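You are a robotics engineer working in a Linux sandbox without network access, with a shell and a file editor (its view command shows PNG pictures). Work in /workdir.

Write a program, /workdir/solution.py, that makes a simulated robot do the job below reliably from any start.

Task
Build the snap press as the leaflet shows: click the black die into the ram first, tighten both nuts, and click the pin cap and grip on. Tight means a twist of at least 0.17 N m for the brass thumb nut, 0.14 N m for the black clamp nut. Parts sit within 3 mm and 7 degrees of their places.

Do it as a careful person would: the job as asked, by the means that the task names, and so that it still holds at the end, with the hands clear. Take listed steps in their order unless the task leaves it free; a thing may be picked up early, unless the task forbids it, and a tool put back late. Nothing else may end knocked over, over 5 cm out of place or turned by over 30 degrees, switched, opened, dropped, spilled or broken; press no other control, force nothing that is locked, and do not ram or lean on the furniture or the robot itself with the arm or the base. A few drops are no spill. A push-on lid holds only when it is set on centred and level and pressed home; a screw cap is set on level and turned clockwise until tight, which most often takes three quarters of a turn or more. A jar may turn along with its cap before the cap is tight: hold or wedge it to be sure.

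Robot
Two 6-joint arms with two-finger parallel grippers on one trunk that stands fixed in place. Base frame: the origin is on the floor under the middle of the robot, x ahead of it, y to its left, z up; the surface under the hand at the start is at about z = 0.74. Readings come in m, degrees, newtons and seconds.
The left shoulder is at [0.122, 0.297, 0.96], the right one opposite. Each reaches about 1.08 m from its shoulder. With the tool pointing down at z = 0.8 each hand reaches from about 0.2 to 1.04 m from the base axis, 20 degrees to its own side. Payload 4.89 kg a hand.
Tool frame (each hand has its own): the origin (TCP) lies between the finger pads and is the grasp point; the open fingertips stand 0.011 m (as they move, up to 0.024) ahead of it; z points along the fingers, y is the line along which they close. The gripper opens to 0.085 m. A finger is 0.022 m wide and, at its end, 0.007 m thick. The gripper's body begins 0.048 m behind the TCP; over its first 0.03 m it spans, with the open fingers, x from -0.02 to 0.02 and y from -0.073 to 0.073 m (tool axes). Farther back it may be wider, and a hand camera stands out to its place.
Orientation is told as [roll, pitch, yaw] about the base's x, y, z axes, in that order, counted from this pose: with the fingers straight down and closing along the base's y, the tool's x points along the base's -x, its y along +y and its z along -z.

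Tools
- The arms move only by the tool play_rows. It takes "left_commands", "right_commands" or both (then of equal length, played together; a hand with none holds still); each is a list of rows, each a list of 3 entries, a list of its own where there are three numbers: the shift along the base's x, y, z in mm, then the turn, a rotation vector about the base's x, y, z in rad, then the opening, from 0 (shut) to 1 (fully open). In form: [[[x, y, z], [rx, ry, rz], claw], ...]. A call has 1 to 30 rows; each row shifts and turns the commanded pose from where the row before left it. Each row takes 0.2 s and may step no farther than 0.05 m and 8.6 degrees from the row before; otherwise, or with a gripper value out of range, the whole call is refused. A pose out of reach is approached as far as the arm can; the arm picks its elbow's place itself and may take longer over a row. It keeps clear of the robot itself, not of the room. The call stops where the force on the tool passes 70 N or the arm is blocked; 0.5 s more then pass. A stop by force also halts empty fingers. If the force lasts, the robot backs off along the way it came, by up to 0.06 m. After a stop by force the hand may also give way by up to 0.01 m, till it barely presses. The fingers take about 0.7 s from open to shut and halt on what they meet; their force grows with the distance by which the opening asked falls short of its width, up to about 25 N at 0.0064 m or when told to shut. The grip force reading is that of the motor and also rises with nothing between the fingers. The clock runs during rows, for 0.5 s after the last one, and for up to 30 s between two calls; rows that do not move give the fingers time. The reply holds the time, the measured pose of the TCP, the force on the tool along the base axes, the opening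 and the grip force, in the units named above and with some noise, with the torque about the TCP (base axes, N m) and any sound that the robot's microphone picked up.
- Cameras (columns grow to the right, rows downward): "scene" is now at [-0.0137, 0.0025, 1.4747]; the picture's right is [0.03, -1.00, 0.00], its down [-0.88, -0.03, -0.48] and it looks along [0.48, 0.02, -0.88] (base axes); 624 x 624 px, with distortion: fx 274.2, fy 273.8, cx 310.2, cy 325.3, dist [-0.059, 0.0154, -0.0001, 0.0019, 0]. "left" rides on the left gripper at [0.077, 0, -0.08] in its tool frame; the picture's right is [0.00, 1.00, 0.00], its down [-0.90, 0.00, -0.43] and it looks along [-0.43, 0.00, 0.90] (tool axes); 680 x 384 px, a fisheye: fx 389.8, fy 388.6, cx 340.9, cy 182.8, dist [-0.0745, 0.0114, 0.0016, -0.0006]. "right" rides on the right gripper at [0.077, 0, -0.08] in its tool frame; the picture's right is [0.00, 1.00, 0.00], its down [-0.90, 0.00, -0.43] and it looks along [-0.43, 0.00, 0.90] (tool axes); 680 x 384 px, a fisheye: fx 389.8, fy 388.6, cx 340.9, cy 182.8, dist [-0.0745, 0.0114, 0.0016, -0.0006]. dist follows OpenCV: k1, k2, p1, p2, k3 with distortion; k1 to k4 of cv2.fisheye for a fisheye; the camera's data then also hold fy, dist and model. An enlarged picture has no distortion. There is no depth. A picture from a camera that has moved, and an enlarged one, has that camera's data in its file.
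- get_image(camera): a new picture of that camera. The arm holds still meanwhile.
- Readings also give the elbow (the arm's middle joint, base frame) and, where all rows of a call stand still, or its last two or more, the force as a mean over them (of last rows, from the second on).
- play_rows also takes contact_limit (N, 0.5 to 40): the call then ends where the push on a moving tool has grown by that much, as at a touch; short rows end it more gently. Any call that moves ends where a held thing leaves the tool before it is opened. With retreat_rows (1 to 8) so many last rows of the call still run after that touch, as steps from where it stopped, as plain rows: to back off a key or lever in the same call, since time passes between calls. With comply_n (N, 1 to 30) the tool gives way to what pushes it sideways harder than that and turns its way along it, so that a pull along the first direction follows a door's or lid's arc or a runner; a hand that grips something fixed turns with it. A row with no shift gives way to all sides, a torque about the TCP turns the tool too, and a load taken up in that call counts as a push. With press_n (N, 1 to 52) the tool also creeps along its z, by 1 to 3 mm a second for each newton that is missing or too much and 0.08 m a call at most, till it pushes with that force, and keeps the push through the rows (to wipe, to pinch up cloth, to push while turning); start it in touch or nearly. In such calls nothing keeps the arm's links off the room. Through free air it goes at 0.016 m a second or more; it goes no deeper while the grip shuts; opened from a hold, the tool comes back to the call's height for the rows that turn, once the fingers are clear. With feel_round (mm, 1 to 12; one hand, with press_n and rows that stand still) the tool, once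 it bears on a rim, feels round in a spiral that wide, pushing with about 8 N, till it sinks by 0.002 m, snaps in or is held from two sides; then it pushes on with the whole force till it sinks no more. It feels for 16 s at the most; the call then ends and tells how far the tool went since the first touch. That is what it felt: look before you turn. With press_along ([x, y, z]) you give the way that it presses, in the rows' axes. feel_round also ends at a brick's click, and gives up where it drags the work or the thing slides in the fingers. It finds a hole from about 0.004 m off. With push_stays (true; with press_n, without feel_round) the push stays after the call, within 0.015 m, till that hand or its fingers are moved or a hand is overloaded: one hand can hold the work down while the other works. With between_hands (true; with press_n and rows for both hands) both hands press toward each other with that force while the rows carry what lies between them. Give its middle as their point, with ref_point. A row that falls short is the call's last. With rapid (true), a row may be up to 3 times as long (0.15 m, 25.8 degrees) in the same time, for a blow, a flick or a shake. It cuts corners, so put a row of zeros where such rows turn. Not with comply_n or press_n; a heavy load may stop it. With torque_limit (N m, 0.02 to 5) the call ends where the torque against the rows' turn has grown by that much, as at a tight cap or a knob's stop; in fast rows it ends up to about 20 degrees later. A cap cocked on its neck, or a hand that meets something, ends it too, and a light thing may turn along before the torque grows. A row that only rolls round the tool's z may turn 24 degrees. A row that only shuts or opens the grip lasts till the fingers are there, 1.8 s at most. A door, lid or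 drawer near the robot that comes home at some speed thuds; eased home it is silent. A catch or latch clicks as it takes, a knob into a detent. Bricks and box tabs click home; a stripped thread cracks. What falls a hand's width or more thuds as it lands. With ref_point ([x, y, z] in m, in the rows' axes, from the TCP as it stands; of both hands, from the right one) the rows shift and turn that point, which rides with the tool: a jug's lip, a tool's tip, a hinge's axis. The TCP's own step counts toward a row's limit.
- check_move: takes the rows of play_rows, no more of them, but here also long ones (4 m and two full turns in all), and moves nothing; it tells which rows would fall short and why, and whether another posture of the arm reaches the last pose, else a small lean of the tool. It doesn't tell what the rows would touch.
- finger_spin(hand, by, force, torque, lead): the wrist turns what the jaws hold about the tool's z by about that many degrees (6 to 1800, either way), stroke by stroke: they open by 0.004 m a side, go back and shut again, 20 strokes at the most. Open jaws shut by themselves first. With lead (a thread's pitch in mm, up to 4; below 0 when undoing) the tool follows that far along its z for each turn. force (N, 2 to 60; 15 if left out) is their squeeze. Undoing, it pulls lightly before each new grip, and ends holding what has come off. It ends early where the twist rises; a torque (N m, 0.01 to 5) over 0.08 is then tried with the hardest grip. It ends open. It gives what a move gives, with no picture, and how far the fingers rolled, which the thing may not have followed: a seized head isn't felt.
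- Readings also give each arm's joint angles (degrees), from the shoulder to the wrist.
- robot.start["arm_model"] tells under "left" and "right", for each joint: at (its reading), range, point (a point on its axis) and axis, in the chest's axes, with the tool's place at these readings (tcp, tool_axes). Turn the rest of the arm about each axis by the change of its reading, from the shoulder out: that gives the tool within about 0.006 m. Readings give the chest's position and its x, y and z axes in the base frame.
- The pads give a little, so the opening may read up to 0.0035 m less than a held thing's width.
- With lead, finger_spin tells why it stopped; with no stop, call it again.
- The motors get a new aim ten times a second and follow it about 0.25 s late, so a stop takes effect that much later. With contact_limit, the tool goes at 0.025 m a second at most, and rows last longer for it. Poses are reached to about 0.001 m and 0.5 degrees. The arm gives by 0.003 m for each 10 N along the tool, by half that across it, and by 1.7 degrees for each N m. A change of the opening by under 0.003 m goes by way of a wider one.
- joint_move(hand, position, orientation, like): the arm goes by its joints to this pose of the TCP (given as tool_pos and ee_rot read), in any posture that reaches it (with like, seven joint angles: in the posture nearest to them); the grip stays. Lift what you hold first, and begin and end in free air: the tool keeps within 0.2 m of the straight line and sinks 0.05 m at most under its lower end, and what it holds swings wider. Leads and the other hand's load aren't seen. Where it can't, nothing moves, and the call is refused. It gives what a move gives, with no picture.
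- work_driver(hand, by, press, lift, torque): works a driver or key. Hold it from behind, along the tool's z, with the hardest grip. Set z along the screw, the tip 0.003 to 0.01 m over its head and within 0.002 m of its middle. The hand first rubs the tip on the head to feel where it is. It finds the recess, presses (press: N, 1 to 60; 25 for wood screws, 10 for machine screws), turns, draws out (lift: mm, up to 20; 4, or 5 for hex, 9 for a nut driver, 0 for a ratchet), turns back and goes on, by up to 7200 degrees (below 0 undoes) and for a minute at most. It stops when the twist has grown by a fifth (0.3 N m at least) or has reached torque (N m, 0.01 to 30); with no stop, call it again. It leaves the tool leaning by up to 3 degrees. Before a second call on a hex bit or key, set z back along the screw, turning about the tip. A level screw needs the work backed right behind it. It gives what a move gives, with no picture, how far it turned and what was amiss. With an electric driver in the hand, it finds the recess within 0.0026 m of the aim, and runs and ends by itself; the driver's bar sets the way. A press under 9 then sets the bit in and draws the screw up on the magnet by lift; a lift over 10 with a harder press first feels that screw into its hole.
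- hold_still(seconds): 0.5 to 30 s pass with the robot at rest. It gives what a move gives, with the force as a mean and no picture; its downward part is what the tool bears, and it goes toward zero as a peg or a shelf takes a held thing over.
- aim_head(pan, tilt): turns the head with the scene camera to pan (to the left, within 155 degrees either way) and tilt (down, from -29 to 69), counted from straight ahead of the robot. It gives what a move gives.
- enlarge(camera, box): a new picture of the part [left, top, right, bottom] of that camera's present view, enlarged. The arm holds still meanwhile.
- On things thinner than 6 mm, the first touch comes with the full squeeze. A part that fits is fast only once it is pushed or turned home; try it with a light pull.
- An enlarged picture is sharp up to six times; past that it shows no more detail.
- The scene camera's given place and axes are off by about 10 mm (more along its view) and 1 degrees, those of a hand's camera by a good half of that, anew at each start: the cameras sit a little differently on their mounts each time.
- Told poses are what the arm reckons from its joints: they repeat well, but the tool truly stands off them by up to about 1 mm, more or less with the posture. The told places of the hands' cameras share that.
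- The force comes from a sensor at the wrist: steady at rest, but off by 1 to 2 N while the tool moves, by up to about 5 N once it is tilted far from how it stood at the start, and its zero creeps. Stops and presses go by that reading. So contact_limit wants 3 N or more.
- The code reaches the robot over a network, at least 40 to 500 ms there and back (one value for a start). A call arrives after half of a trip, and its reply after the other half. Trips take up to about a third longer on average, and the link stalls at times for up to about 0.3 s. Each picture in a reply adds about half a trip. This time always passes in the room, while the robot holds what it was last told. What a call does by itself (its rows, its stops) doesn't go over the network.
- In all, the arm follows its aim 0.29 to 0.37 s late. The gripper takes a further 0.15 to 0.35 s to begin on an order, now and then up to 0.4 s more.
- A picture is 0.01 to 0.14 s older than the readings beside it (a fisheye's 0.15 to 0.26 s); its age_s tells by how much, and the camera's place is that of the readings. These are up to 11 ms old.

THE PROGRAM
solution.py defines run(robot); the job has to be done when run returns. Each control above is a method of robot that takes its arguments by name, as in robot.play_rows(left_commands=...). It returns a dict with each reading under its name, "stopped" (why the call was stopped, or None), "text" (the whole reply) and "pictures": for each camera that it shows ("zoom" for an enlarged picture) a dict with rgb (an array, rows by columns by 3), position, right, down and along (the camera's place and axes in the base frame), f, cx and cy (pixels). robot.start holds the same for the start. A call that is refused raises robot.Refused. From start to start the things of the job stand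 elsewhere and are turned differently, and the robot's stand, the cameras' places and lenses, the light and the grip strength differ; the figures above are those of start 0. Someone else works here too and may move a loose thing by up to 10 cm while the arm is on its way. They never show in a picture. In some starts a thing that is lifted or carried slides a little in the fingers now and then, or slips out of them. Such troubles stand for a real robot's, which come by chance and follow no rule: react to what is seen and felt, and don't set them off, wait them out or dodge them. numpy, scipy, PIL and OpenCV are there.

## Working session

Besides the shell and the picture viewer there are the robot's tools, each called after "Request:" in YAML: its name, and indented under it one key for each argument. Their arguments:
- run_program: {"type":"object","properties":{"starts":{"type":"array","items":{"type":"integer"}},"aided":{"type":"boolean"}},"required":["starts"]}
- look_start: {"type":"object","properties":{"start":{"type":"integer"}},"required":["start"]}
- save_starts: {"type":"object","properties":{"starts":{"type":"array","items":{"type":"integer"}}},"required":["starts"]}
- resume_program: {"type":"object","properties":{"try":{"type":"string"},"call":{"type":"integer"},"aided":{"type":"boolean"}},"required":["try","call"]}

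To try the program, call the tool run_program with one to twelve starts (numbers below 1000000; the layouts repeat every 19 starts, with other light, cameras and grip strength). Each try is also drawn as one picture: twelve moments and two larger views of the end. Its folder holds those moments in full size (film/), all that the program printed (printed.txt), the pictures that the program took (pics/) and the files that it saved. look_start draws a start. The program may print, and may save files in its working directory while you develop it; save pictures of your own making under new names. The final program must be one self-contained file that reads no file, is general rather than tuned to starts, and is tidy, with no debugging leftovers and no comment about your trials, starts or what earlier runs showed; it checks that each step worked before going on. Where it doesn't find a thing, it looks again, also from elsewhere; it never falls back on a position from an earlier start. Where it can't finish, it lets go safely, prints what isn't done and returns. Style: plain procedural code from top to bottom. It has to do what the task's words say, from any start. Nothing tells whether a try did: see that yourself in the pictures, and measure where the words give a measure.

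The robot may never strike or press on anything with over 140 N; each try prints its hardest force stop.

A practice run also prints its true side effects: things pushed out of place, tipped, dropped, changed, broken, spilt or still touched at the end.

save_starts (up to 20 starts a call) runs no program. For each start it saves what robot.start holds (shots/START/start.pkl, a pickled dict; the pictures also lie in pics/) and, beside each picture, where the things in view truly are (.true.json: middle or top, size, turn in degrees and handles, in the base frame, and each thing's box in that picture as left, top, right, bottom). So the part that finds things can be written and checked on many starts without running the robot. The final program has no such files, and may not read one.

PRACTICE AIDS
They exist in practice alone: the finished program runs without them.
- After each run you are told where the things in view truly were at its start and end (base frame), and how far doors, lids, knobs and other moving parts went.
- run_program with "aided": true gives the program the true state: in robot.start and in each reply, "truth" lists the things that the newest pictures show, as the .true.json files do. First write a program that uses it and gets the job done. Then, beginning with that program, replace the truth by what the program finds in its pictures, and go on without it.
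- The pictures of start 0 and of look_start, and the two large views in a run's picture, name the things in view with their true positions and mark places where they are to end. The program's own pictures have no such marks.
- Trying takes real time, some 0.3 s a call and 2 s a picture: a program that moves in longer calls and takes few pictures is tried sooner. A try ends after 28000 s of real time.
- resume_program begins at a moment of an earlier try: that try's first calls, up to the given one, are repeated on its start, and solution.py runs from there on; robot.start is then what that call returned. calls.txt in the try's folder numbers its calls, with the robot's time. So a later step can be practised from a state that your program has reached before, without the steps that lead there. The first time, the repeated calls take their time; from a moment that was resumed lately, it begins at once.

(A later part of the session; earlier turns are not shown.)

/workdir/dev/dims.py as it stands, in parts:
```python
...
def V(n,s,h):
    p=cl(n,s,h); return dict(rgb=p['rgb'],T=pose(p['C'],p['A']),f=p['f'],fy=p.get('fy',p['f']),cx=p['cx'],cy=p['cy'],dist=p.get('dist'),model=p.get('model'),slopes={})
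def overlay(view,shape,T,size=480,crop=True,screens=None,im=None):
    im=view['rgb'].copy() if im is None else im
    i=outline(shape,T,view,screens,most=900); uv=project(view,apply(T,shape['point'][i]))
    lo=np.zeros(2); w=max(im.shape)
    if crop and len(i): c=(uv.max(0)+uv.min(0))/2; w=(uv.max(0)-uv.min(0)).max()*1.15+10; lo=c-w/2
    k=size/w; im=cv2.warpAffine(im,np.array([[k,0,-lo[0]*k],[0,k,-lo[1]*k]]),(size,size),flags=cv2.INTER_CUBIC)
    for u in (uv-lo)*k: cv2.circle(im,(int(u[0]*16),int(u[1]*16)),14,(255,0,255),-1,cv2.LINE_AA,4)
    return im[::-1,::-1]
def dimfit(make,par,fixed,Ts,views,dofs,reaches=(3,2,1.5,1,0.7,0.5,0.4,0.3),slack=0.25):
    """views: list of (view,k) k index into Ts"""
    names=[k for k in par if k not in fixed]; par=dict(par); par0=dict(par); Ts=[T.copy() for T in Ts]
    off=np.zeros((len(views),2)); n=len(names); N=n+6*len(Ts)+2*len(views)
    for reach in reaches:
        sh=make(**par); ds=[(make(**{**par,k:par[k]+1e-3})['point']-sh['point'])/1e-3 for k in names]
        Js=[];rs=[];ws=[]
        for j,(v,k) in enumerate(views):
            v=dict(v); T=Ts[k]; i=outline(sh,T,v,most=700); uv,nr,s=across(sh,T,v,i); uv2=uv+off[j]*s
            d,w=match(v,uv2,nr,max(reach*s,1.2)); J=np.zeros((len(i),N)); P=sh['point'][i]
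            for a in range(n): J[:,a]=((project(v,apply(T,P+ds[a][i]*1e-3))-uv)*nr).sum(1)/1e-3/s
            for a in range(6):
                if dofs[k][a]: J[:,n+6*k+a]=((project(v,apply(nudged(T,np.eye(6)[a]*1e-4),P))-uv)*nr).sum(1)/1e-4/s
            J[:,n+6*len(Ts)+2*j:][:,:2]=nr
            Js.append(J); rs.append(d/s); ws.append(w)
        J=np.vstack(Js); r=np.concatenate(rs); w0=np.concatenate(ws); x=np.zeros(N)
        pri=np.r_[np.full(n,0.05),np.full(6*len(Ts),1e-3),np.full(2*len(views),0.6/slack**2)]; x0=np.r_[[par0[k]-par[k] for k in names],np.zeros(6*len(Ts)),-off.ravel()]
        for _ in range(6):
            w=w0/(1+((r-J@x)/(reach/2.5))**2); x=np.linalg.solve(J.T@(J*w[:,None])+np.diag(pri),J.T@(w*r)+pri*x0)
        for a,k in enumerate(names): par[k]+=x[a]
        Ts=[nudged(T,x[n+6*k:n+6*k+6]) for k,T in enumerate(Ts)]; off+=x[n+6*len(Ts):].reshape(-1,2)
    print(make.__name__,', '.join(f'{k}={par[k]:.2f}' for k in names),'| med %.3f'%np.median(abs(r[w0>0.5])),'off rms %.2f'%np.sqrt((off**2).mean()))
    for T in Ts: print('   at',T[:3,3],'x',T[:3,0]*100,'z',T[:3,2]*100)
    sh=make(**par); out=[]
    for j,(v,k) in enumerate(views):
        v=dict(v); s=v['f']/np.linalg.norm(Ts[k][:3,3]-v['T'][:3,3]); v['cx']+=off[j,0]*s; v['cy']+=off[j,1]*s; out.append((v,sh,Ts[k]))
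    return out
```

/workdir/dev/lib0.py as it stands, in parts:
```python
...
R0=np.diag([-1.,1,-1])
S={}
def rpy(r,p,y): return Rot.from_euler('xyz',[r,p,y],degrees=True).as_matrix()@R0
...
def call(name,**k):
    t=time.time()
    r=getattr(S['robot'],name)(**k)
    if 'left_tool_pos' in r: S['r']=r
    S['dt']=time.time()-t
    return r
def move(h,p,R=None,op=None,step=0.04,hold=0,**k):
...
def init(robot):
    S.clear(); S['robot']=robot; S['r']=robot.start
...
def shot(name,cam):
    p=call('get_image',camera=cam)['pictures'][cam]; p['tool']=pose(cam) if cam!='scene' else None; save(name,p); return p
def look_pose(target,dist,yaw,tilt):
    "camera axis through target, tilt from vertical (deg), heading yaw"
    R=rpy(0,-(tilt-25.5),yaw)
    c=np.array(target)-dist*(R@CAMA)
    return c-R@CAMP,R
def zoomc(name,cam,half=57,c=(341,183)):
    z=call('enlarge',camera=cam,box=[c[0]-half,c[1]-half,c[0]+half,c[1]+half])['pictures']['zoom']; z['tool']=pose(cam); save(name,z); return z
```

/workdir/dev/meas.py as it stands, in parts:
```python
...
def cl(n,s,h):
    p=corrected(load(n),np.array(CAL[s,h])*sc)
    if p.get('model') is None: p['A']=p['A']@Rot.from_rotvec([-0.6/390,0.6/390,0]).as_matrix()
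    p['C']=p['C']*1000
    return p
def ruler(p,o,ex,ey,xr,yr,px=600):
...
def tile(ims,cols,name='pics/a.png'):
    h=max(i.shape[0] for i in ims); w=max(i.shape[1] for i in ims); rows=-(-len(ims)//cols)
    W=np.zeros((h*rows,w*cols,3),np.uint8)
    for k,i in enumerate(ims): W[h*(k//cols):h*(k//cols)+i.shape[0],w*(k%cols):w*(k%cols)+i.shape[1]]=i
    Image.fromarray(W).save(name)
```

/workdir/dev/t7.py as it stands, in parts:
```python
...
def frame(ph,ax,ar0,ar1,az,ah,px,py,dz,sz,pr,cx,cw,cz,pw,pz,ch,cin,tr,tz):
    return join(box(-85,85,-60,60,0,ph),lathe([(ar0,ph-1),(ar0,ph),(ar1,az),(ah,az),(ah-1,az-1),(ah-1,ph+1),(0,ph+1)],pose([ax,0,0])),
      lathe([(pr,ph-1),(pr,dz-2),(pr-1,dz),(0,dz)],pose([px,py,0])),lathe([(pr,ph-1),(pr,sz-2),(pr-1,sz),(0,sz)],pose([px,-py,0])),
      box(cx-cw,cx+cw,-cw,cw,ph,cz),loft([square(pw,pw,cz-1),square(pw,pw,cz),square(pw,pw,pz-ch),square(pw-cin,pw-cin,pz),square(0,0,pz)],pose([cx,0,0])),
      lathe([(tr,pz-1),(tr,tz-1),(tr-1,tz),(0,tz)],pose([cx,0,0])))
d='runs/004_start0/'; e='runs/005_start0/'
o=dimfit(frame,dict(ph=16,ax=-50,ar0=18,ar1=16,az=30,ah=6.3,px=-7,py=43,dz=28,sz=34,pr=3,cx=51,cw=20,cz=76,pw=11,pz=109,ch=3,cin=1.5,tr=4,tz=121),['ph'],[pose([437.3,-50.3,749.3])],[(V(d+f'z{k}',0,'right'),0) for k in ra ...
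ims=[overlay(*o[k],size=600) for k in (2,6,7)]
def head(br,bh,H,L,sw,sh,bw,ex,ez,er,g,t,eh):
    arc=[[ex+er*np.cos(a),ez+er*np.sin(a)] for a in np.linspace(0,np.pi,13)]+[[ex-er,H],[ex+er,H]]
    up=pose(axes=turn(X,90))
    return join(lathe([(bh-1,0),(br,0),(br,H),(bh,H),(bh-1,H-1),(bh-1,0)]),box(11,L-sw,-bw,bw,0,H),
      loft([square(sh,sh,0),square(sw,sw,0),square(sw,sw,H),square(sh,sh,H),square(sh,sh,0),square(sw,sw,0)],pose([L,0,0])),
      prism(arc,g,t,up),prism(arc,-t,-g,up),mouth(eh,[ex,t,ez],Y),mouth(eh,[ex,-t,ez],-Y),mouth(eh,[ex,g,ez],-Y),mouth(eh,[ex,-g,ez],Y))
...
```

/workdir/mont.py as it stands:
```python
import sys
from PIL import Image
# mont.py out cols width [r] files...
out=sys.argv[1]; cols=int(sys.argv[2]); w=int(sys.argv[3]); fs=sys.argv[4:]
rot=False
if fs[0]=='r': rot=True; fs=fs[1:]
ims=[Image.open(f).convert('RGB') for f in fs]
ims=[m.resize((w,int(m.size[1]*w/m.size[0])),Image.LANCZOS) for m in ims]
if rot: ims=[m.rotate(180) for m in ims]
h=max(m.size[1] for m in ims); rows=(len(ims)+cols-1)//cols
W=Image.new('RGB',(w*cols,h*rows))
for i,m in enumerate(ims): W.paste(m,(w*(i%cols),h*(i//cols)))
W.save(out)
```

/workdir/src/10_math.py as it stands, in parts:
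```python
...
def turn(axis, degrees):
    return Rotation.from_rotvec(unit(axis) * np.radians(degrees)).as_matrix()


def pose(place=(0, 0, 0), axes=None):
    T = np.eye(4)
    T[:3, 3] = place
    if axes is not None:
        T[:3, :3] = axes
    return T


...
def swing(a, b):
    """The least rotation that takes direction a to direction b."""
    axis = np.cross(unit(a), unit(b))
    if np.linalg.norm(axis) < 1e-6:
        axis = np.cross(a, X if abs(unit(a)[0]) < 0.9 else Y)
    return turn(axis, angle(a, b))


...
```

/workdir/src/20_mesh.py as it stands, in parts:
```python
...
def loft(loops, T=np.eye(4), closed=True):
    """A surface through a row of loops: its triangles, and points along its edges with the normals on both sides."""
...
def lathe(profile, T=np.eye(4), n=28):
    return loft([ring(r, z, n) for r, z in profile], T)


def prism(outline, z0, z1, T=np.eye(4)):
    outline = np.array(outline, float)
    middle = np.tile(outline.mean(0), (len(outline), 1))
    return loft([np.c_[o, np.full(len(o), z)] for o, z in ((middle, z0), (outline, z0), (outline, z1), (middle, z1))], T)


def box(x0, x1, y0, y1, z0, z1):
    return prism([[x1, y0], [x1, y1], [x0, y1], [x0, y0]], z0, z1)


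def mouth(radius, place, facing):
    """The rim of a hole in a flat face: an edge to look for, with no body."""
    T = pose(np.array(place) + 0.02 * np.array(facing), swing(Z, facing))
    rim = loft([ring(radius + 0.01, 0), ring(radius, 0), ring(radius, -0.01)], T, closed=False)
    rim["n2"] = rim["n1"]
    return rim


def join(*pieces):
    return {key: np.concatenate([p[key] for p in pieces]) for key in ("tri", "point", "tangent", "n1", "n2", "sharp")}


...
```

View /workdir/pics/a.png

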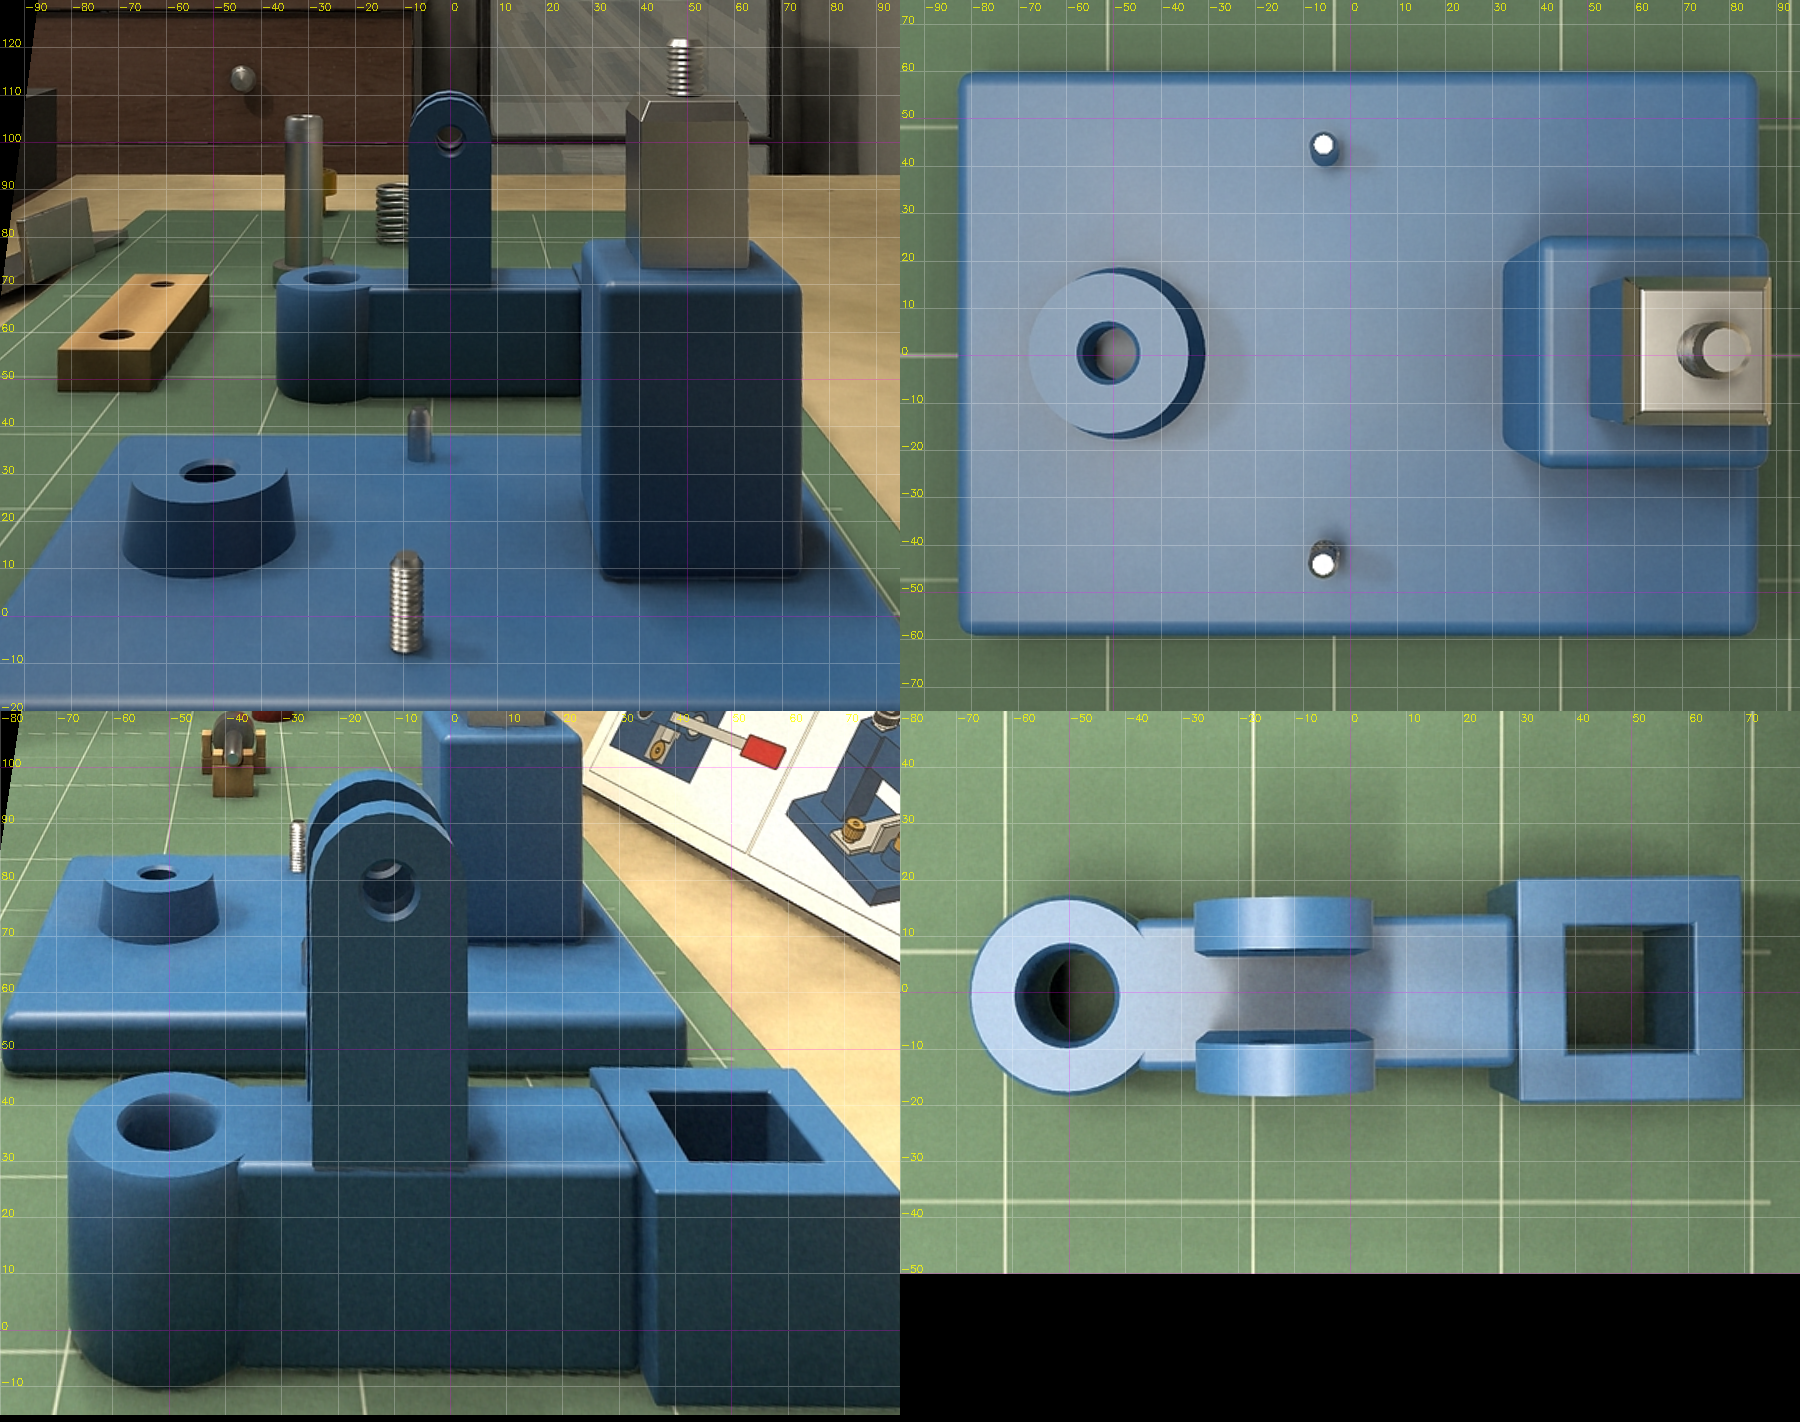

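```bash
cd /workdir; python3 - <<'EOF'
s=open('src/20_mesh.py').read()
s=s.replace('''def mouth(''','''def soft_box(x0, x1, y0, y1, z0, z1, r):
    """A box whose upright and upper edges are rounded."""
    steps = np.radians([0, 22.5, 45, 67.5, 90])
    centres = np.repeat([[x1 - r, y1 - r], [x0 + r, y1 - r], [x0 + r, y0 + r], [x1 - r, y0 + r]], 5, 0)
    around = (steps + np.radians([[0], [90], [180], [270]])).ravel()
    out = np.stack([np.cos(around), np.sin(around)], 1)
    levels = [(r, z0)] + [(r * np.cos(a), z1 - r + r * np.sin(a)) for a in steps]
    loops = [np.c_[centres + out * size, np.full(20, z)] for size, z in levels]
    return loft(loops + [np.tile([(x0 + x1) / 2, (y0 + y1) / 2, z1], (20, 1))])


def mouth(''')
open('src/20_mesh.py','w').write(s)
s=open('dev/dims.py').read()
s=s.replace("ds=[(make(**{**par,k:par[k]+1e-3})['point']-sh['point'])/1e-3 for k in names]","ds=[deriv(make,par,k,sh) for k in names]")
s=s.replace("def dimfit","""def deriv(make,par,k,sh):
    for e in (1e-5,-1e-5):
        q=make(**{**par,k:par[k]+e})['point']
        if q.shape==sh['point'].shape: return (q-sh['point'])/e
    return sh['point']*0
def dimfit""")
open('dev/dims.py','w').write(s)
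s=open('dev/t7.py').read()
s=s.replace("box(-85,85,-60,60,0,ph)","soft_box(-85,85,-60,60,0,ph,3)").replace("box(cx-cw,cx+cw,-cw,cw,ph,cz)","soft_box(cx-cw,cx+cw,-cw,cw,ph-1,cz,3)").replace("box(11,L-sw,-bw,bw,0,H)","soft_box(8,L-sw+3,-bw,bw,0,H,2)").replace("['ph'],[pose([437.3","[],[pose([437.3").replace("[[1,1,1,0,0,1]],reaches=(2,1.5,1,0.7,0.5,0.4,0.4))\nims=[","[[1,1,0,0,0,1]],reaches=(2,1.5,1,0.7,0.5,0.4,0.4))\nims=[")
open('dev/t7.py','w').write(s)
EOF
for k in 0 0.3 -0.6 0.6; do sed -i -E "s/from_rotvec\(\[.*,0\]\)/from_rotvec([-($k)\/390,($k)\/390,0])/" dev/meas.py; echo $k; python3 dev/t7.py; done
```

```text
0
frame ph=15.69, ax=-50.06, ar0=18.07, ar1=16.03, az=30.57, ah=6.39, px=-7.08, py=42.01, dz=28.51, sz=32.62, pr=2.91, cx=49.85, cw=19.90, cz=75.54, pw=10.92, pz=109.50, ch=3.92, cin=1.90, tr=3.94, tz=121.65 | med 0.129 off rms 0.44
   at [437.81 -50.58 749.3 ] x [100.    -0.02   0.  ] z [  0.   0. 100.]
head br=17.11, bh=9.36, H=34.72, L=100.06, sw=19.83, sh=11.47, bw=13.60, ex=38.04, ez=81.19, er=13.02, g=6.60, t=13.67, eh=5.28 | med 0.093 off rms 0.21
   at [399.31  90.84 750.46] x [99.99  1.28  0.  ] z [  0.   0. 100.]
0.3
frame ph=16.04, ax=-50.13, ar0=18.07, ar1=16.02, az=30.84, ah=6.38, px=-7.17, py=41.96, dz=28.89, sz=32.93, pr=2.90, cx=49.69, cw=19.89, cz=75.82, pw=10.91, pz=109.77, ch=3.91, cin=1.87, tr=3.96, tz=121.79 | med 0.170 off rms 0.47
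   at [437.9  -50.41 749.3 ] x [100.    -0.02   0.  ] z [  0.   0. 100.]
head br=17.09, bh=9.36, H=34.68, L=99.96, sw=19.82, sh=11.46, bw=13.58, ex=37.96, ez=81.08, er=13.02, g=6.58, t=13.66, eh=5.27 | med 0.096 off rms 0.23
   at [399.4   91.03 750.79] x [99.99  1.28  0.  ] z [  0.   0. 100.]
-0.6
frame ph=15.33, ax=-50.05, ar0=18.07, ar1=16.06, az=30.18, ah=6.38, px=-7.02, py=42.06, dz=28.06, sz=32.26, pr=2.93, cx=50.01, cw=19.92, cz=75.14, pw=10.94, pz=109.12, ch=3.88, cin=1.93, tr=3.95, tz=121.34 | med 0.098 off rms 0.21
   at [437.68 -50.8  749.3 ] x [100.    -0.03   0.  ] z [  0.   0. 100.]
head br=17.14, bh=9.37, H=34.79, L=100.26, sw=19.85, sh=11.48, bw=13.62, ex=38.28, ez=81.34, er=13.01, g=6.61, t=13.69, eh=5.28 | med 0.111 off rms 0.24
   at [399.12  90.44 749.81] x [99.99  1.26  0.  ] z [  0.   0. 100.]
0.6
frame ph=16.20, ax=-50.29, ar0=18.05, ar1=16.02, az=30.99, ah=6.41, px=-7.34, py=41.96, dz=29.14, sz=33.22, pr=2.88, cx=49.55, cw=19.87, cz=76.10, pw=10.90, pz=109.96, ch=3.93, cin=1.81, tr=3.97, tz=121.94 | med 0.187 off rms 0.38
   at [438.04 -50.1  749.3 ] x [100.    -0.02   0.  ] z [  0.   0. 100.]
head br=17.07, bh=9.36, H=34.66, L=99.88, sw=19.81, sh=11.45, bw=13.56, ex=37.88, ez=81.02, er=13.02, g=6.58, t=13.64, eh=5.27 | med 0.098 off rms 0.26
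   at [399.53  91.23 751.09] x [99.99  1.29  0.  ] z [  0.   0. 100.]
```

```bash
cd /workdir; sed -i -E "s/from_rotvec\(\[.*,0\]\)/from_rotvec([0.6\/390,-0.6\/390,0])/" dev/meas.py; cat > dev/t8.py <<'EOF'
from dims import *
e='runs/005_start0/'
def vs(n,h,ks=(0,1,2),s=0): return [(V(f'runs/005_start{s}/{n}{k}',s,h),0) for k in ks]
ims=[]; P3=[[1,1,1,0,0,0]]; R=(5,3,2,1.5,1,0.7,0.5,0.4,0.3)
def show(o,ks): ims.extend(overlay(*o[k],size=320) for k in ks)
def die(sr,sz,R,ch,g1,g2): return join(lathe([(0,0),(sr-1,0),(sr,1),(sr,sz),(R,sz),(R,24-ch),(R-ch,24),(0,24)]),mouth(g1,[0,0,24],Z),mouth(g2,[0,0,24],Z))
show(dimfit(die,dict(sr=5,sz=11,R=11,ch=1,g1=7.5,g2=5.3),[],[pose([364,364.5,749.3])],vs('brass_die','left',(0,1)),P3,R),(0,1))
def nut(br,bz,R,ch,h): return lathe([(h,0),(br,0),(br,bz),(R,bz),(R,17-ch),(R-ch,17),(h,17),(h,0)])
show(dimfit(nut,dict(br=8,bz=5,R=11.7,ch=1,h=3.2),[],[pose([222,-19.5,740.3])],vs('brass_thumb_nut','left',(0,2)),P3,R),(0,1))
show(dimfit(nut,dict(br=11,bz=5,R=15.7,ch=1,h=4.2),[],[pose([274,-227.5,749.3])],vs('black_clamp_nut','right',(0,1)),P3,R),(0,1))
def cap(R,ch,cz): return lathe([(0,0),(R,0),(R,17-cz),(R-ch,17),(0,17)])
show(dimfit(cap,dict(R=10,ch=2,cz=2),[],[pose([288,-36.5,749.3])],vs('pin_cap','left'),P3,R),(1,))
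def grip(R,R0,ch,cz): return lathe([(0,0),(R0,0),(R,60-cz),(R-ch,60),(0,60)])
show(dimfit(grip,dict(R=12,R0=12,ch=2,cz=2),[],[pose([428,-386.5,749.3])],vs('lever_grip','right'),P3,R),(2,))
def ram(fr,fz,r,ch,cz,h): return lathe([(0,0),(fr,0),(fr,fz),(r,fz),(r,72-cz),(r-ch,72),(h,72),(h-1,71),(h-1,62),(0,62)])
show(dimfit(ram,dict(fr=13,fz=8,r=8,ch=1,cz=2,h=5.5),[],[pose([375,214.5,749.3])],vs('ram','left',(0,1)),P3,R),(0,1))
def spring(R,r,H): return lathe([(r,0),(R,0),(R,H),(r,H),(r,0)])
show(dimfit(spring,dict(R=11.7,r=9.7,H=27),[],[pose([412,299.5,749.3])],vs('return_spring','left',(0,1)),[[1,1,0,0,0,0]],R),(0,1))
def pin(r,tip,tz,L,R,ch): return lathe([(0,0),(tip,0),(r,tz),(r,L),(R,L),(R,54-ch),(R-ch,54),(0,54)])
show(dimfit(pin,dict(r=4,tip=2.5,tz=3,L=39,R=10,ch=1),[],[pose([407,-226.5,767.3],swing(Z,-Y))],vs('pivot_pin','right',(0,1)),[[1,1,1,1,0,1]],R),(0,1))
def lever(e0,ec,w,h,L,tr,TL,eh,s):
    return join(prism([[-e0,-h+ec],[-e0+ec,-h],[L,-h],[L,h],[-e0+ec,h],[-e0,h-ec]],-w,w,pose(axes=turn(X,90))),lathe([(tr,L-1),(tr,TL-2),(tr-1,TL),(0,TL)],pose(axes=swing(Z,X))),mouth(eh,[0,w,0],Y),mouth(eh,[0,-w,0],-Y),mouth(eh-1,[0,w-0.01,0],Y))
show(dimfit(lever,dict(e0=12,ec=4,w=6,h=8,L=124,tr=5,TL=154,eh=5.2,s=0),['s'],[pose([507,-161.5,771.3],turn(Z,-90))],vs('press_lever','right')+[(V('runs/004_start0/z2',0,'right'),0)],[[1,1,1,0,0,1]],R),(0,1,2,3))
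def guide(L,x0,x1,t,hy,hr,fw,ft,fh): return join(box(x0,x1,-L,L,0,t),box(x0-ft,x0,-fw,fw,0,fh),mouth(hr,[0,hy,t],Z),mouth(hr,[0,-hy,t],Z))
Tg=pose([240,252.5,742.5],turn(Z,160)@turn(Y,8))
show(dimfit(guide,dict(L=55,x0=-19,x1=19,t=4,hy=42,hr=3.6,fw=24,ft=4,fh=26),['hy'],[Tg],vs('edge_guide','left',(0,1)),[[1]*6],R),(0,1))
def block(a,b,h,y1,r1,y2,r2): return join(box(-a,a,-b,b,0,h),mouth(r1,[0,y1,h],Z),mouth(r2,[0,y2,h],Z))
show(dimfit(block,dict(a=16,b=50,h=14,y1=34,r1=4.7,y2=-34,r2=6),[],[pose([321,122,749.3])],vs('block','left',(0,1)),[[1,1,0,0,0,1]],R),(0,1))
tile(ims,6)
EOF
python3 dev/t8.py; ls runs/005_start4 runs/005_start10 | grep 0.png
```

```text
die sr=4.60, sz=12.83, R=11.09, ch=-0.01, g1=7.15, g2=5.56 | med 0.037 off rms 0.03
   at [364.39 364.53 748.43] x [100.   0.   0.] z [  0.   0. 100.]
nut br=7.59, bz=2.40, R=11.02, ch=-0.04, h=3.36 | med 0.079 off rms 0.04
   at [221.57 -20.3  741.61] x [100.   0.   0.] z [  0.   0. 100.]
nut br=11.00, bz=5.52, R=16.01, ch=0.70, h=4.40 | med 0.193 off rms 0.01
   at [ 274.89 -227.57  749.09] x [100.   0.   0.] z [  0.   0. 100.]
cap R=10.04, ch=-0.04, cz=0.05 | med 0.033 off rms 0.07
   at [288.18 -36.89 748.45] x [100.   0.   0.] z [  0.   0. 100.]
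grip R=12.03, R0=12.04, ch=-0.05, cz=1.95 | med 0.043 off rms 0.13
   at [ 428.73 -386.53  747.48] x [100.   0.   0.] z [  0.   0. 100.]
ram fr=13.09, fz=9.79, r=8.04, ch=0.97, cz=1.57, h=5.02 | med 0.051 off rms 0.11
   at [375.22 214.49 750.67] x [100.   0.   0.] z [  0.   0. 100.]
spring R=10.91, r=10.27, H=26.95 | med 0.078 off rms 0.04
   at [412.   299.47 749.3 ] x [100.   0.   0.] z [  0.   0. 100.]
pin r=2.57, tip=2.17, tz=0.27, L=38.75, R=10.36, ch=-0.01 | med 0.098 off rms 0.08
   at [ 409.45 -226.13  764.47] x [99.97 -2.31 -0.02] z [ -2.31 -99.89   4.01]
lever e0=10.61, ec=3.63, w=5.91, h=7.62, L=124.15, tr=5.05, TL=155.00, eh=4.32 | med 0.167 off rms 0.08
   at [ 507.92 -161.    771.24] x [  -0.17 -100.      0.  ] z [  0.   0. 100.]
guide L=57.04, x0=-19.20, x1=19.85, t=8.48, hr=4.34, fw=22.89, ft=0.15, fh=19.08 | med 0.135 off rms 0.04
   at [245.3  252.46 733.08] x [-92.55  33.71 -17.27] z [-16.06   6.38  98.5 ]
block a=18.16, b=49.36, h=5.66, y1=36.99, r1=5.40, y2=-33.60, r2=7.65 | med 0.051 off rms 0.04
   at [325.69 118.51 749.3 ] x [100.    -0.04   0.  ] z [  0.   0. 100.]
black_die0.png
cal_left0.png
cal_right0.png
edge_guide0.png
ram0.png
black_die0.png
cal_left0.png
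cal_right0.png
edge_guide0.png
return_spring0.png
```

```bash
cd /workdir; cat > dev/t9.py <<'EOF'
from meas import *
e='runs/005_start0/'
def side(n,h,o,R,H,s=0,px=380):
    p=cl(f'runs/005_start{s}/'+n,s,h); d=np.array(o)-p['C']; ex=np.cross(d,[0,0,1]); ex/=np.linalg.norm(ex)
    return ruler(p,o,ex,[0,0,1],(-R,R),(H-2*R+8,H+8),px)
ims=[side('brass_thumb_nut2','left',[221.6,-20.3,740.3],17,17),side('pin_cap2','left',[288.2,-36.9,749.3],17,17),
ruler(cl('runs/005_start4/black_die0',4,'right'),[398,-54.5,747.3],[1,0,0],[0,1,0],(-20,20),(-20,20),380),
ruler(cl('runs/005_start10/black_die0',10,'left'),[311,324.5,747.8],[1,0,0],[0,1,0],(-20,20),(-20,20),380),
ruler(cl('runs/005_start4/return_spring0',4,'left'),[719,86.5,751.3],[1,0,0],[0,1,0],(-20,20),(-20,20),380),
ruler(cl('runs/005_start10/ram0',10,'left'),[594,426.5,751.3],[1,0,0],[0,1,0],(-45,45),(-45,45),380),
ruler(cl(e+'pivot_pin0',0,'right'),[407,-253.5,767.3],[1,0,0],[0,1,0],(-32,32),(-32,32),380),
ruler(cl(e+'press_lever1',0,'right'),[501,-170.5,771.3],[0,-1,0],[0,0,1],(-30,30),(-30,30),380),
ruler(cl(e+'block0',0,'left'),[321,122,763.3],[1,0,0],[0,1,0],(-60,60),(-60,60),380),
ruler(cl('runs/005_start10/edge_guide0',10,'left'),[448,400,749],[.927,.375,0],[-.375,.927,0],(-65,65),(-65,65),380),
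]
ims+=[cv2.resize(np.array(Image.open(f'runs/005_start{n}.png'))[::-1,::-1],(380,380),interpolation=cv2.INTER_AREA) for n in ('4/black_die1','4/edge_guide1','10/edge_guide1','10/edge_guide2','10/ram1')]
tile(ims,5)
EOF
python3 dev/t9.py
```

```text
(no output)
```

View /workdir/pics/a.png

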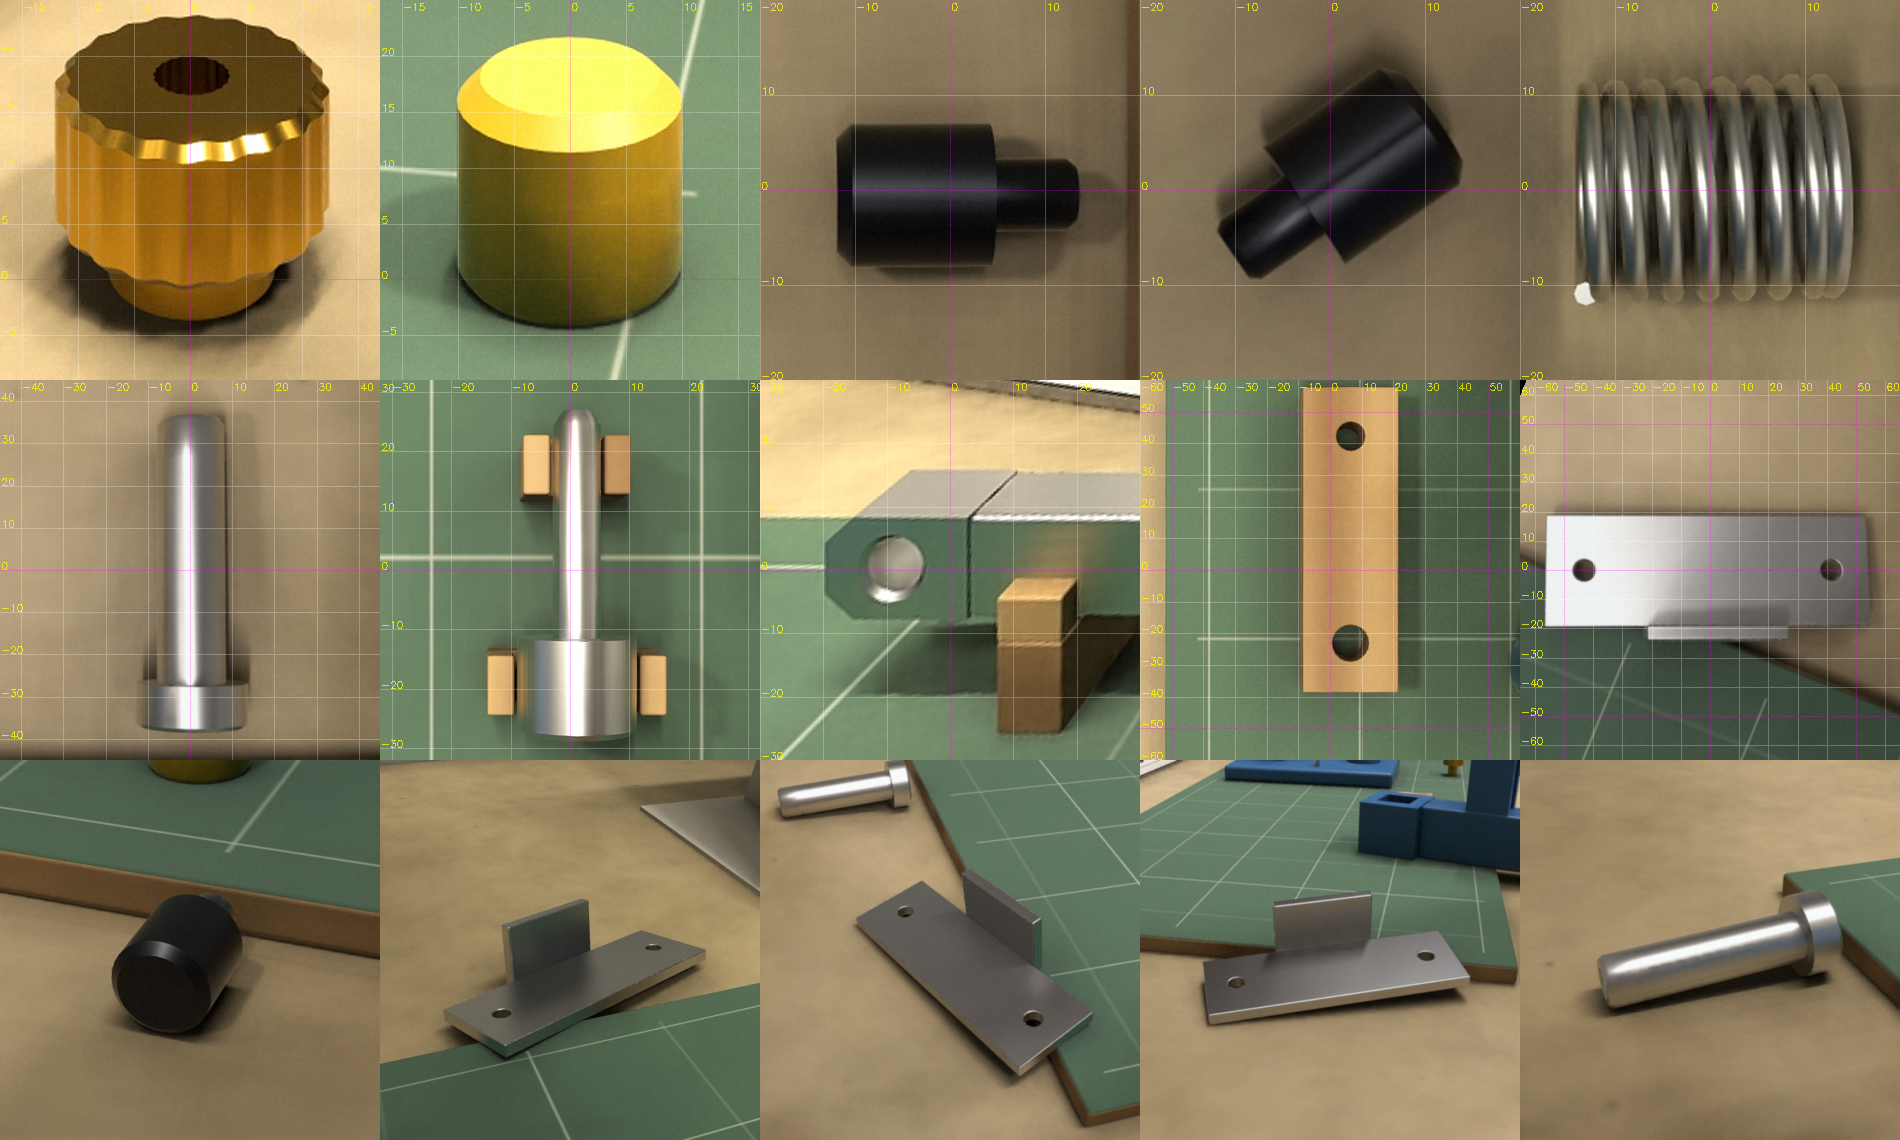

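```bash
cd /workdir; cat dev/lib0.py - > solution.py <<'EOF'
def st(r,h): print('  ',r['clock'],r[h+'_tool_pos'],r[h+'_ee_rot'],r[h+'_ft_force'],r[h+'_opening'],r[h+'_grip_force'],r['stopped'],'%.1f'%S['dt'])
def run(robot):
    init(robot)
    move('left',[0.5,0.4,1.05],rpy(0,0,0))
    st(move('right',[0.5,-0.1,1.0],rpy(0,0,0)),'right')
    z=[[0,0,0],[0,0,0],1]
    for rows in ([z],[z]*3,[[[40,0,0],[0,0,0],1]]*2,[z],[[[-40,0,0],[0,0,0],1]]*2+[z,z],[z],[[[0.3,0,0],[0,0,0],1]],[[[0.3,0,0],[0,0,0],1]],[[[0,0,0.3],[0,0,0],1]],[[[0,0,0],[0,0,0.14],1]]*6,[z],[[[0,0,0],[0,0,-0.14],1]]*6,[z]):
        st(call('play_rows',right_commands=rows),'right')
    print(robot.check_move(right_commands=[[[-300,-200,-100],[0,0,0],1],[[0,0,0],[0,-0.8,0],1]]))
    print(robot.check_move(right_commands=[[[30,0,0],[0,0,0],1]]))
    print(robot.check_move(right_commands=[[[0,450,0],[0,0,0],1]]))
    c=np.array([0.5,-0.1,1.04])
    p,R=look_pose(c,0.30,-90,75); move('left',[p[0],p[1]+.05,1.05],R); st(move('left',p,R,hold=2),'left')
    for yaw in (0,90):
        move('right',[0.5,-0.1,1.0],rpy(0,0,yaw),hold=2)
        for op in ((1,0.3) if yaw==0 else (1,0.6,0.4,0.25,0.1,0)):
            st(call('play_rows',right_commands=[[[0,0,0],[0,0,0],op]]),'right'); S['rightop']=op
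            zoomc(f'g{yaw}_{op}','left',150); pickle.dump((pose('right'),S['r']['right_opening']),open(f'g{yaw}_{op}.tool','wb'))
            if yaw==90: shot(f'own{op}','right')
    call('play_rows',right_commands=[z]); S['rightop']=1
    r=call('finger_spin',hand='right',by=200,force=10); print(r['text'][-900:])
    r=call('finger_spin',hand='right',by=200,force=10,lead=1,torque=0.2); print(r['text'][-400:]); st(r,'right')
EOF
```

```text
(no output)
```

Request:
run_program:
  starts: [0]
  aided: true

```text
start 0: the program ran to its end; ended at 57 s after 47 calls; force stops 0; side effects: none; picture: runs/006_start0/film.png
truly, at the start (base frame, m): brass die middle [0.364, 0.365, 0.761], turned -71.0 degrees; edge guide middle [0.243, 0.252, 0.76], turned 70.0 degrees; press head middle [0.45, 0.092, 0.796], turned -89.0 degrees; return spring middle [0.412, 0.3, 0.763], turned -34.0 degrees; ram middle [0.375, 0.215, 0.785], turned -57.0 degrees; press lever middle [0.507, -0.232, 0.771], turned 0.0 degrees; pivot pin middle [0.407, -0.253, 0.767], turned -102.0 degrees; brass thumb nut middle [0.222, -0.019, 0.749], turned -101.0 degrees; black clamp nut middle [0.274, -0.227, 0.757], turned 47.0 degrees; black die middle [0.447, 0.361, 0.761], turned -169.0 degrees; lever grip middle [0.428, -0.386, 0.779], turned 121.0 degrees; pin cap middle [0.288, -0.036, 0.757], turned 54.0 degrees; snap press leaflet middle [0.707, -0.088, 0.873], turned -102.0 degrees; press frame middle [0.437, -0.05, 0.809], turned -90.0 degrees; snap press kit board middle [0.407, -0.05, 0.755], turned -90.0 degrees
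truly, at the end (base frame, m): brass die middle [0.364, 0.365, 0.761], turned -71.0 degrees; edge guide middle [0.243, 0.252, 0.76], turned 70.0 degrees; press head middle [0.45, 0.092, 0.796], turned -89.0 degrees; return spring middle [0.412, 0.3, 0.763], turned -34.0 degrees; ram middle [0.375, 0.215, 0.785], turned -57.0 degrees; press lever middle [0.507, -0.232, 0.771], turned 0.0 degrees; pivot pin middle [0.407, -0.253, 0.767], turned -102.0 degrees; brass thumb nut middle [0.222, -0.019, 0.749], turned -101.0 degrees; black clamp nut middle [0.274, -0.227, 0.757], turned 47.0 degrees; black die middle [0.447, 0.361, 0.761], turned -169.0 degrees; lever grip middle [0.428, -0.386, 0.779], turned 121.0 degrees; pin cap middle [0.288, -0.036, 0.757], turned 54.0 degrees; press frame middle [0.437, -0.05, 0.809], turned -90.0 degrees; snap press leaflet middle [0.707, -0.088, 0.873], turned -102.0 degrees; snap press kit board middle [0.407, -0.05, 0.755], turned -90.0 degrees
'snap press leaflet', 'centre': [0.707, -0.088, 0.873], 'size': [0.42, 0.193, 0.265], 'yaw': -102.0, 'tilt': 0, 'foot_top_z': [0.74, 1.005]}, {'name': 'snap press kit board', 'centre': [0.407, -0.05, 0.755], 'size': [0.86, 0.28, 0.03], 'yaw': -90.0, 'tilt': 0, 'foot_top_z': [0.74, 0.77]}], 'pictures': {}}
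   25.5 [0.5008, 0.0794, 1.1242] [0.2, -49.7, -90.4] [-5.3, 0.2, -4.9] 0.0853 0.0 None 2.2
   28.0 [0.4998, -0.0995, 0.9997] [0.1, -0.1, 0.1] [-0.2, -0.2, 0.2] 0.0853 0.0 None 1.3
   30.2 [0.4998, -0.0994, 0.9997] [0.1, -0.1, -0.1] [0.0, 0.3, 0.3] 0.0252 0.1 None 2.4
   36.0 [0.4997, -0.1008, 0.9998] [-0.2, -0.1, 90.1] [0.3, -0.2, 0.2] 0.0853 0.1 None 2.1
   38.6 [0.4997, -0.1008, 0.9998] [-0.2, -0.1, 90.1] [0.0, -0.2, 0.1] 0.0512 0.0 None 2.0
   41.0 [0.4997, -0.1008, 0.9998] [-0.2, -0.1, 90.1] [0.2, 0.0, -0.3] 0.0344 0.0 None 1.9
   43.4 [0.4997, -0.1008, 0.9998] [-0.2, -0.1, 90.1] [0.5, 0.1, -0.3] 0.0212 0.1 None 1.6
   45.9 [0.4997, -0.1008, 0.9998] [-0.2, -0.1, 90.1] [0.2, -0.2, -0.2] 0.0084 0.1 None 1.7
   48.1 [0.4997, -0.1008, 0.9998] [-0.2, -0.1, 90.1] [0.2, -0.2, 0.1] 0.0 20.2 None 1.2
clock: 54.3
left_tool_pos: [0.5008, 0.0795, 1.1241]
left_ee_rot: [0.2, -49.7, -90.4]
left_ft_force: [-5.2, -0.1, -4.3]
left_mean force: [-4.95, -0.22, -4.48]
left_torque: [-0.49, -0.52, 0.56]
left_opening: 0.0853
left_grip_force: 0.1
left_joint angles: [2.8, -3.8, 0.0, 110.0, 109.3, 40.4, -86.0]
left_elbow: [0.0309, 0.414, 1.3841]
right_tool_pos: [0.4997, -0.1008, 0.9999]
right_ee_rot: [-0.2, -0.1, 90.1]
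right_ft_force: [0.0, -0.3, -0.1]
right_mean force: [0.19, -0.18, 0.02]
right_torque: [0.05, -0.01, 0.01]
right_opening: 0.0
right_grip_force: 20.5
right_joint angles: [21.7, 8.0, 0.0, 102.8, 111.0, 90.0, -68.4]
right_elbow: [0.1129, -0.3919, 1.3809]
chest position: [0.0002, 0.0, 0.9598]
chest axes: [[1.0, 0.0, 0.0], [0.0, 1.0, 0.0], [0.0, 0.0, 1.0]]
head pan, tilt: [1.9, 61.4]
fingers rolled: 0.0
strokes: 0
stopped: the jaws are shut, and hold nothing
4, -0.18, 0.04]
right_torque: [0.03, -0.01, 0.01]
right_opening: 0.0
right_grip_force: 19.9
right_joint angles: [21.7, 8.0, 0.0, 102.8, 111.0, 90.0, -68.4]
right_elbow: [0.1129, -0.3919, 1.3809]
chest position: [0.0002, 0.0, 0.9598]
chest axes: [[1.0, 0.0, 0.0], [0.0, 1.0, 0.0], [0.0, 0.0, 1.0]]
head pan, tilt: [1.9, 61.4]
fingers rolled: 0.0
strokes: 0
stopped: the jaws are shut, and hold nothing
   56.6 [0.4997, -0.1008, 0.9999] [-0.2, -0.1, 90.1] [0.0, -0.2, -0.1] 0.0 19.9 the jaws are shut, and hold nothing 3.7
```

```bash
cd /workdir; cut -c1-420 runs/006_start0/printed.txt | head -20; d=runs/006_start0; ls $d | tr '\n' ' '; python3 mont.py pics/a.png 4 450 r $d/g0_1.png $d/g0_0.3.png $d/g90_1.png $d/g90_0.25.png $d/own1.png $d/own0.4.png $d/own0.25.png $d/own0.png
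```

```text
   3.2 [0.4999, -0.1008, 1.0001] [0.2, -0.1, -0.1] [0.5, -0.1, 0.5] 0.0853 0.1 None 1.2
   4.2 [0.4999, -0.1007, 1.0] [0.1, -0.1, 0.0] [0.0, 0.2, 0.2] 0.0853 0.0 None 0.6
   5.6 [0.4999, -0.1007, 1.0] [0.1, -0.1, 0.0] [0.1, 0.2, 0.8] 0.0853 0.0 None 0.8
   6.8 [0.5804, -0.1002, 0.9999] [0.1, 0.1, 0.0] [-0.2, 0.6, -0.3] 0.0853 0.1 None 1.7
   7.8 [0.5802, -0.1001, 0.9997] [0.1, -0.1, 0.0] [0.2, -0.2, -0.3] 0.0853 0.2 None 0.6
   9.5 [0.5001, -0.1007, 0.9999] [0.1, -0.1, 0.0] [0.2, -0.1, 0.2] 0.0853 0.0 None 1.0
   10.5 [0.5002, -0.1007, 0.9998] [0.1, -0.1, 0.0] [0.1, 0.0, 0.2] 0.0853 0.1 None 0.7
   11.5 [0.5002, -0.1007, 0.9999] [0.1, -0.1, 0.0] [0.6, -0.7, 0.0] 0.0853 0.1 None 0.7
   12.5 [0.5002, -0.1007, 0.9999] [0.1, -0.1, 0.0] [0.1, -0.4, 0.3] 0.0853 0.0 None 1.4
   13.6 [0.5002, -0.1007, 0.9998] [0.1, -0.1, 0.0] [0.0, -0.3, -0.1] 0.0853 0.1 None 0.7
   15.6 [0.5009, -0.1005, 1.0005] [0.1, -0.1, 48.0] [-0.2, -0.1, 0.1] 0.0853 0.1 None 1.6
   16.6 [0.5009, -0.1005, 1.0005] [0.1, -0.1, 47.9] [0.0, 0.0, 0.6] 0.0853 0.0 None 0.8
   18.6 [0.5009, -0.1004, 1.0006] [0.1, -0.1, 0.0] [0.2, -0.1, 0.0] 0.0853 0.1 None 1.9
   19.7 [0.501, -0.1004, 1.0006] [0.1, -0.1, 0.1] [-0.1, -0.4, -0.2] 0.0853 0.0 None 0.8
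{'stopped': None, 'text': "right hand would fall short: row 1, 2 (row 1: the arm would meet the robot's body; short by 0.032 m and 0.0 degrees; no clear posture reaches the last pose from here; it does with the tool turned by [-10.0, 0.0, -11.0] degrees about the base axes)", 'right hand would fall short': "row 1, 2 (row 1: the arm would meet the robot's body; short by 0.032 m and 0.0 degrees; no clear posture reache
{'stopped': None, 'text': 'every row is in reach', 'every row is in reach': '', 'truth': [{'name': 'brass die', 'centre': [0.364, 0.365, 0.761], 'size': [0.022, 0.022, 0.024], 'yaw': -71.0, 'tilt': 0, 'foot_top_z': [0.749, 0.773]}, {'name': 'edge guide', 'centre': [0.243, 0.252, 0.76], 'size': [0.11, 0.043, 0.028], 'yaw': 70.0, 'tilt': 8, 'foot_top_z': [0.74, 0.779]}, {'name': 'press head', 'centre': [0.45, 0.092, 0.
{'stopped': None, 'text': 'right hand would fall short: row 1 (row 1: the arm would meet the other arm; short by 0.031 m and 0.0 degrees; no clear posture reaches the last pose from here; it does with the tool turned by [30.0, 0.0, 0.0] degrees about the base axes)', 'right hand would fall short': 'row 1 (row 1: the arm would meet the other arm; short by 0.031 m and 0.0 degrees; no clear posture reaches the last pose
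   25.5 [0.5008, 0.0794, 1.1242] [0.2, -49.7, -90.4] [-5.3, 0.2, -4.9] 0.0853 0.0 None 2.2
   28.0 [0.4998, -0.0995, 0.9997] [0.1, -0.1, 0.1] [-0.2, -0.2, 0.2] 0.0853 0.0 None 1.3
   30.2 [0.4998, -0.0994, 0.9997] [0.1, -0.1, -0.1] [0.0, 0.3, 0.3] 0.0252 0.1 None 2.4
calls.txt film film.png g0_0.3.pkl g0_0.3.png g0_0.3.tool g0_1.pkl g0_1.png g0_1.tool g90_0.1.pkl g90_0.1.png g90_0.1.tool g90_0.25.pkl g90_0.25.png g90_0.25.tool g90_0.4.pkl g90_0.4.png g90_0.4.tool g90_0.6.pkl g90_0.6.png g90_0.6.tool g90_0.pkl g90_0.png g90_0.tool g90_1.pkl g90_1.png g90_1.tool own0.1.pkl own0.1.png own0.25.pkl own0.25.png own0.4.pkl own0.4.png own0.6.pkl own0.6.png own0.pkl own0.png own1.pkl own1.png pics printed.txt solution.py 
```

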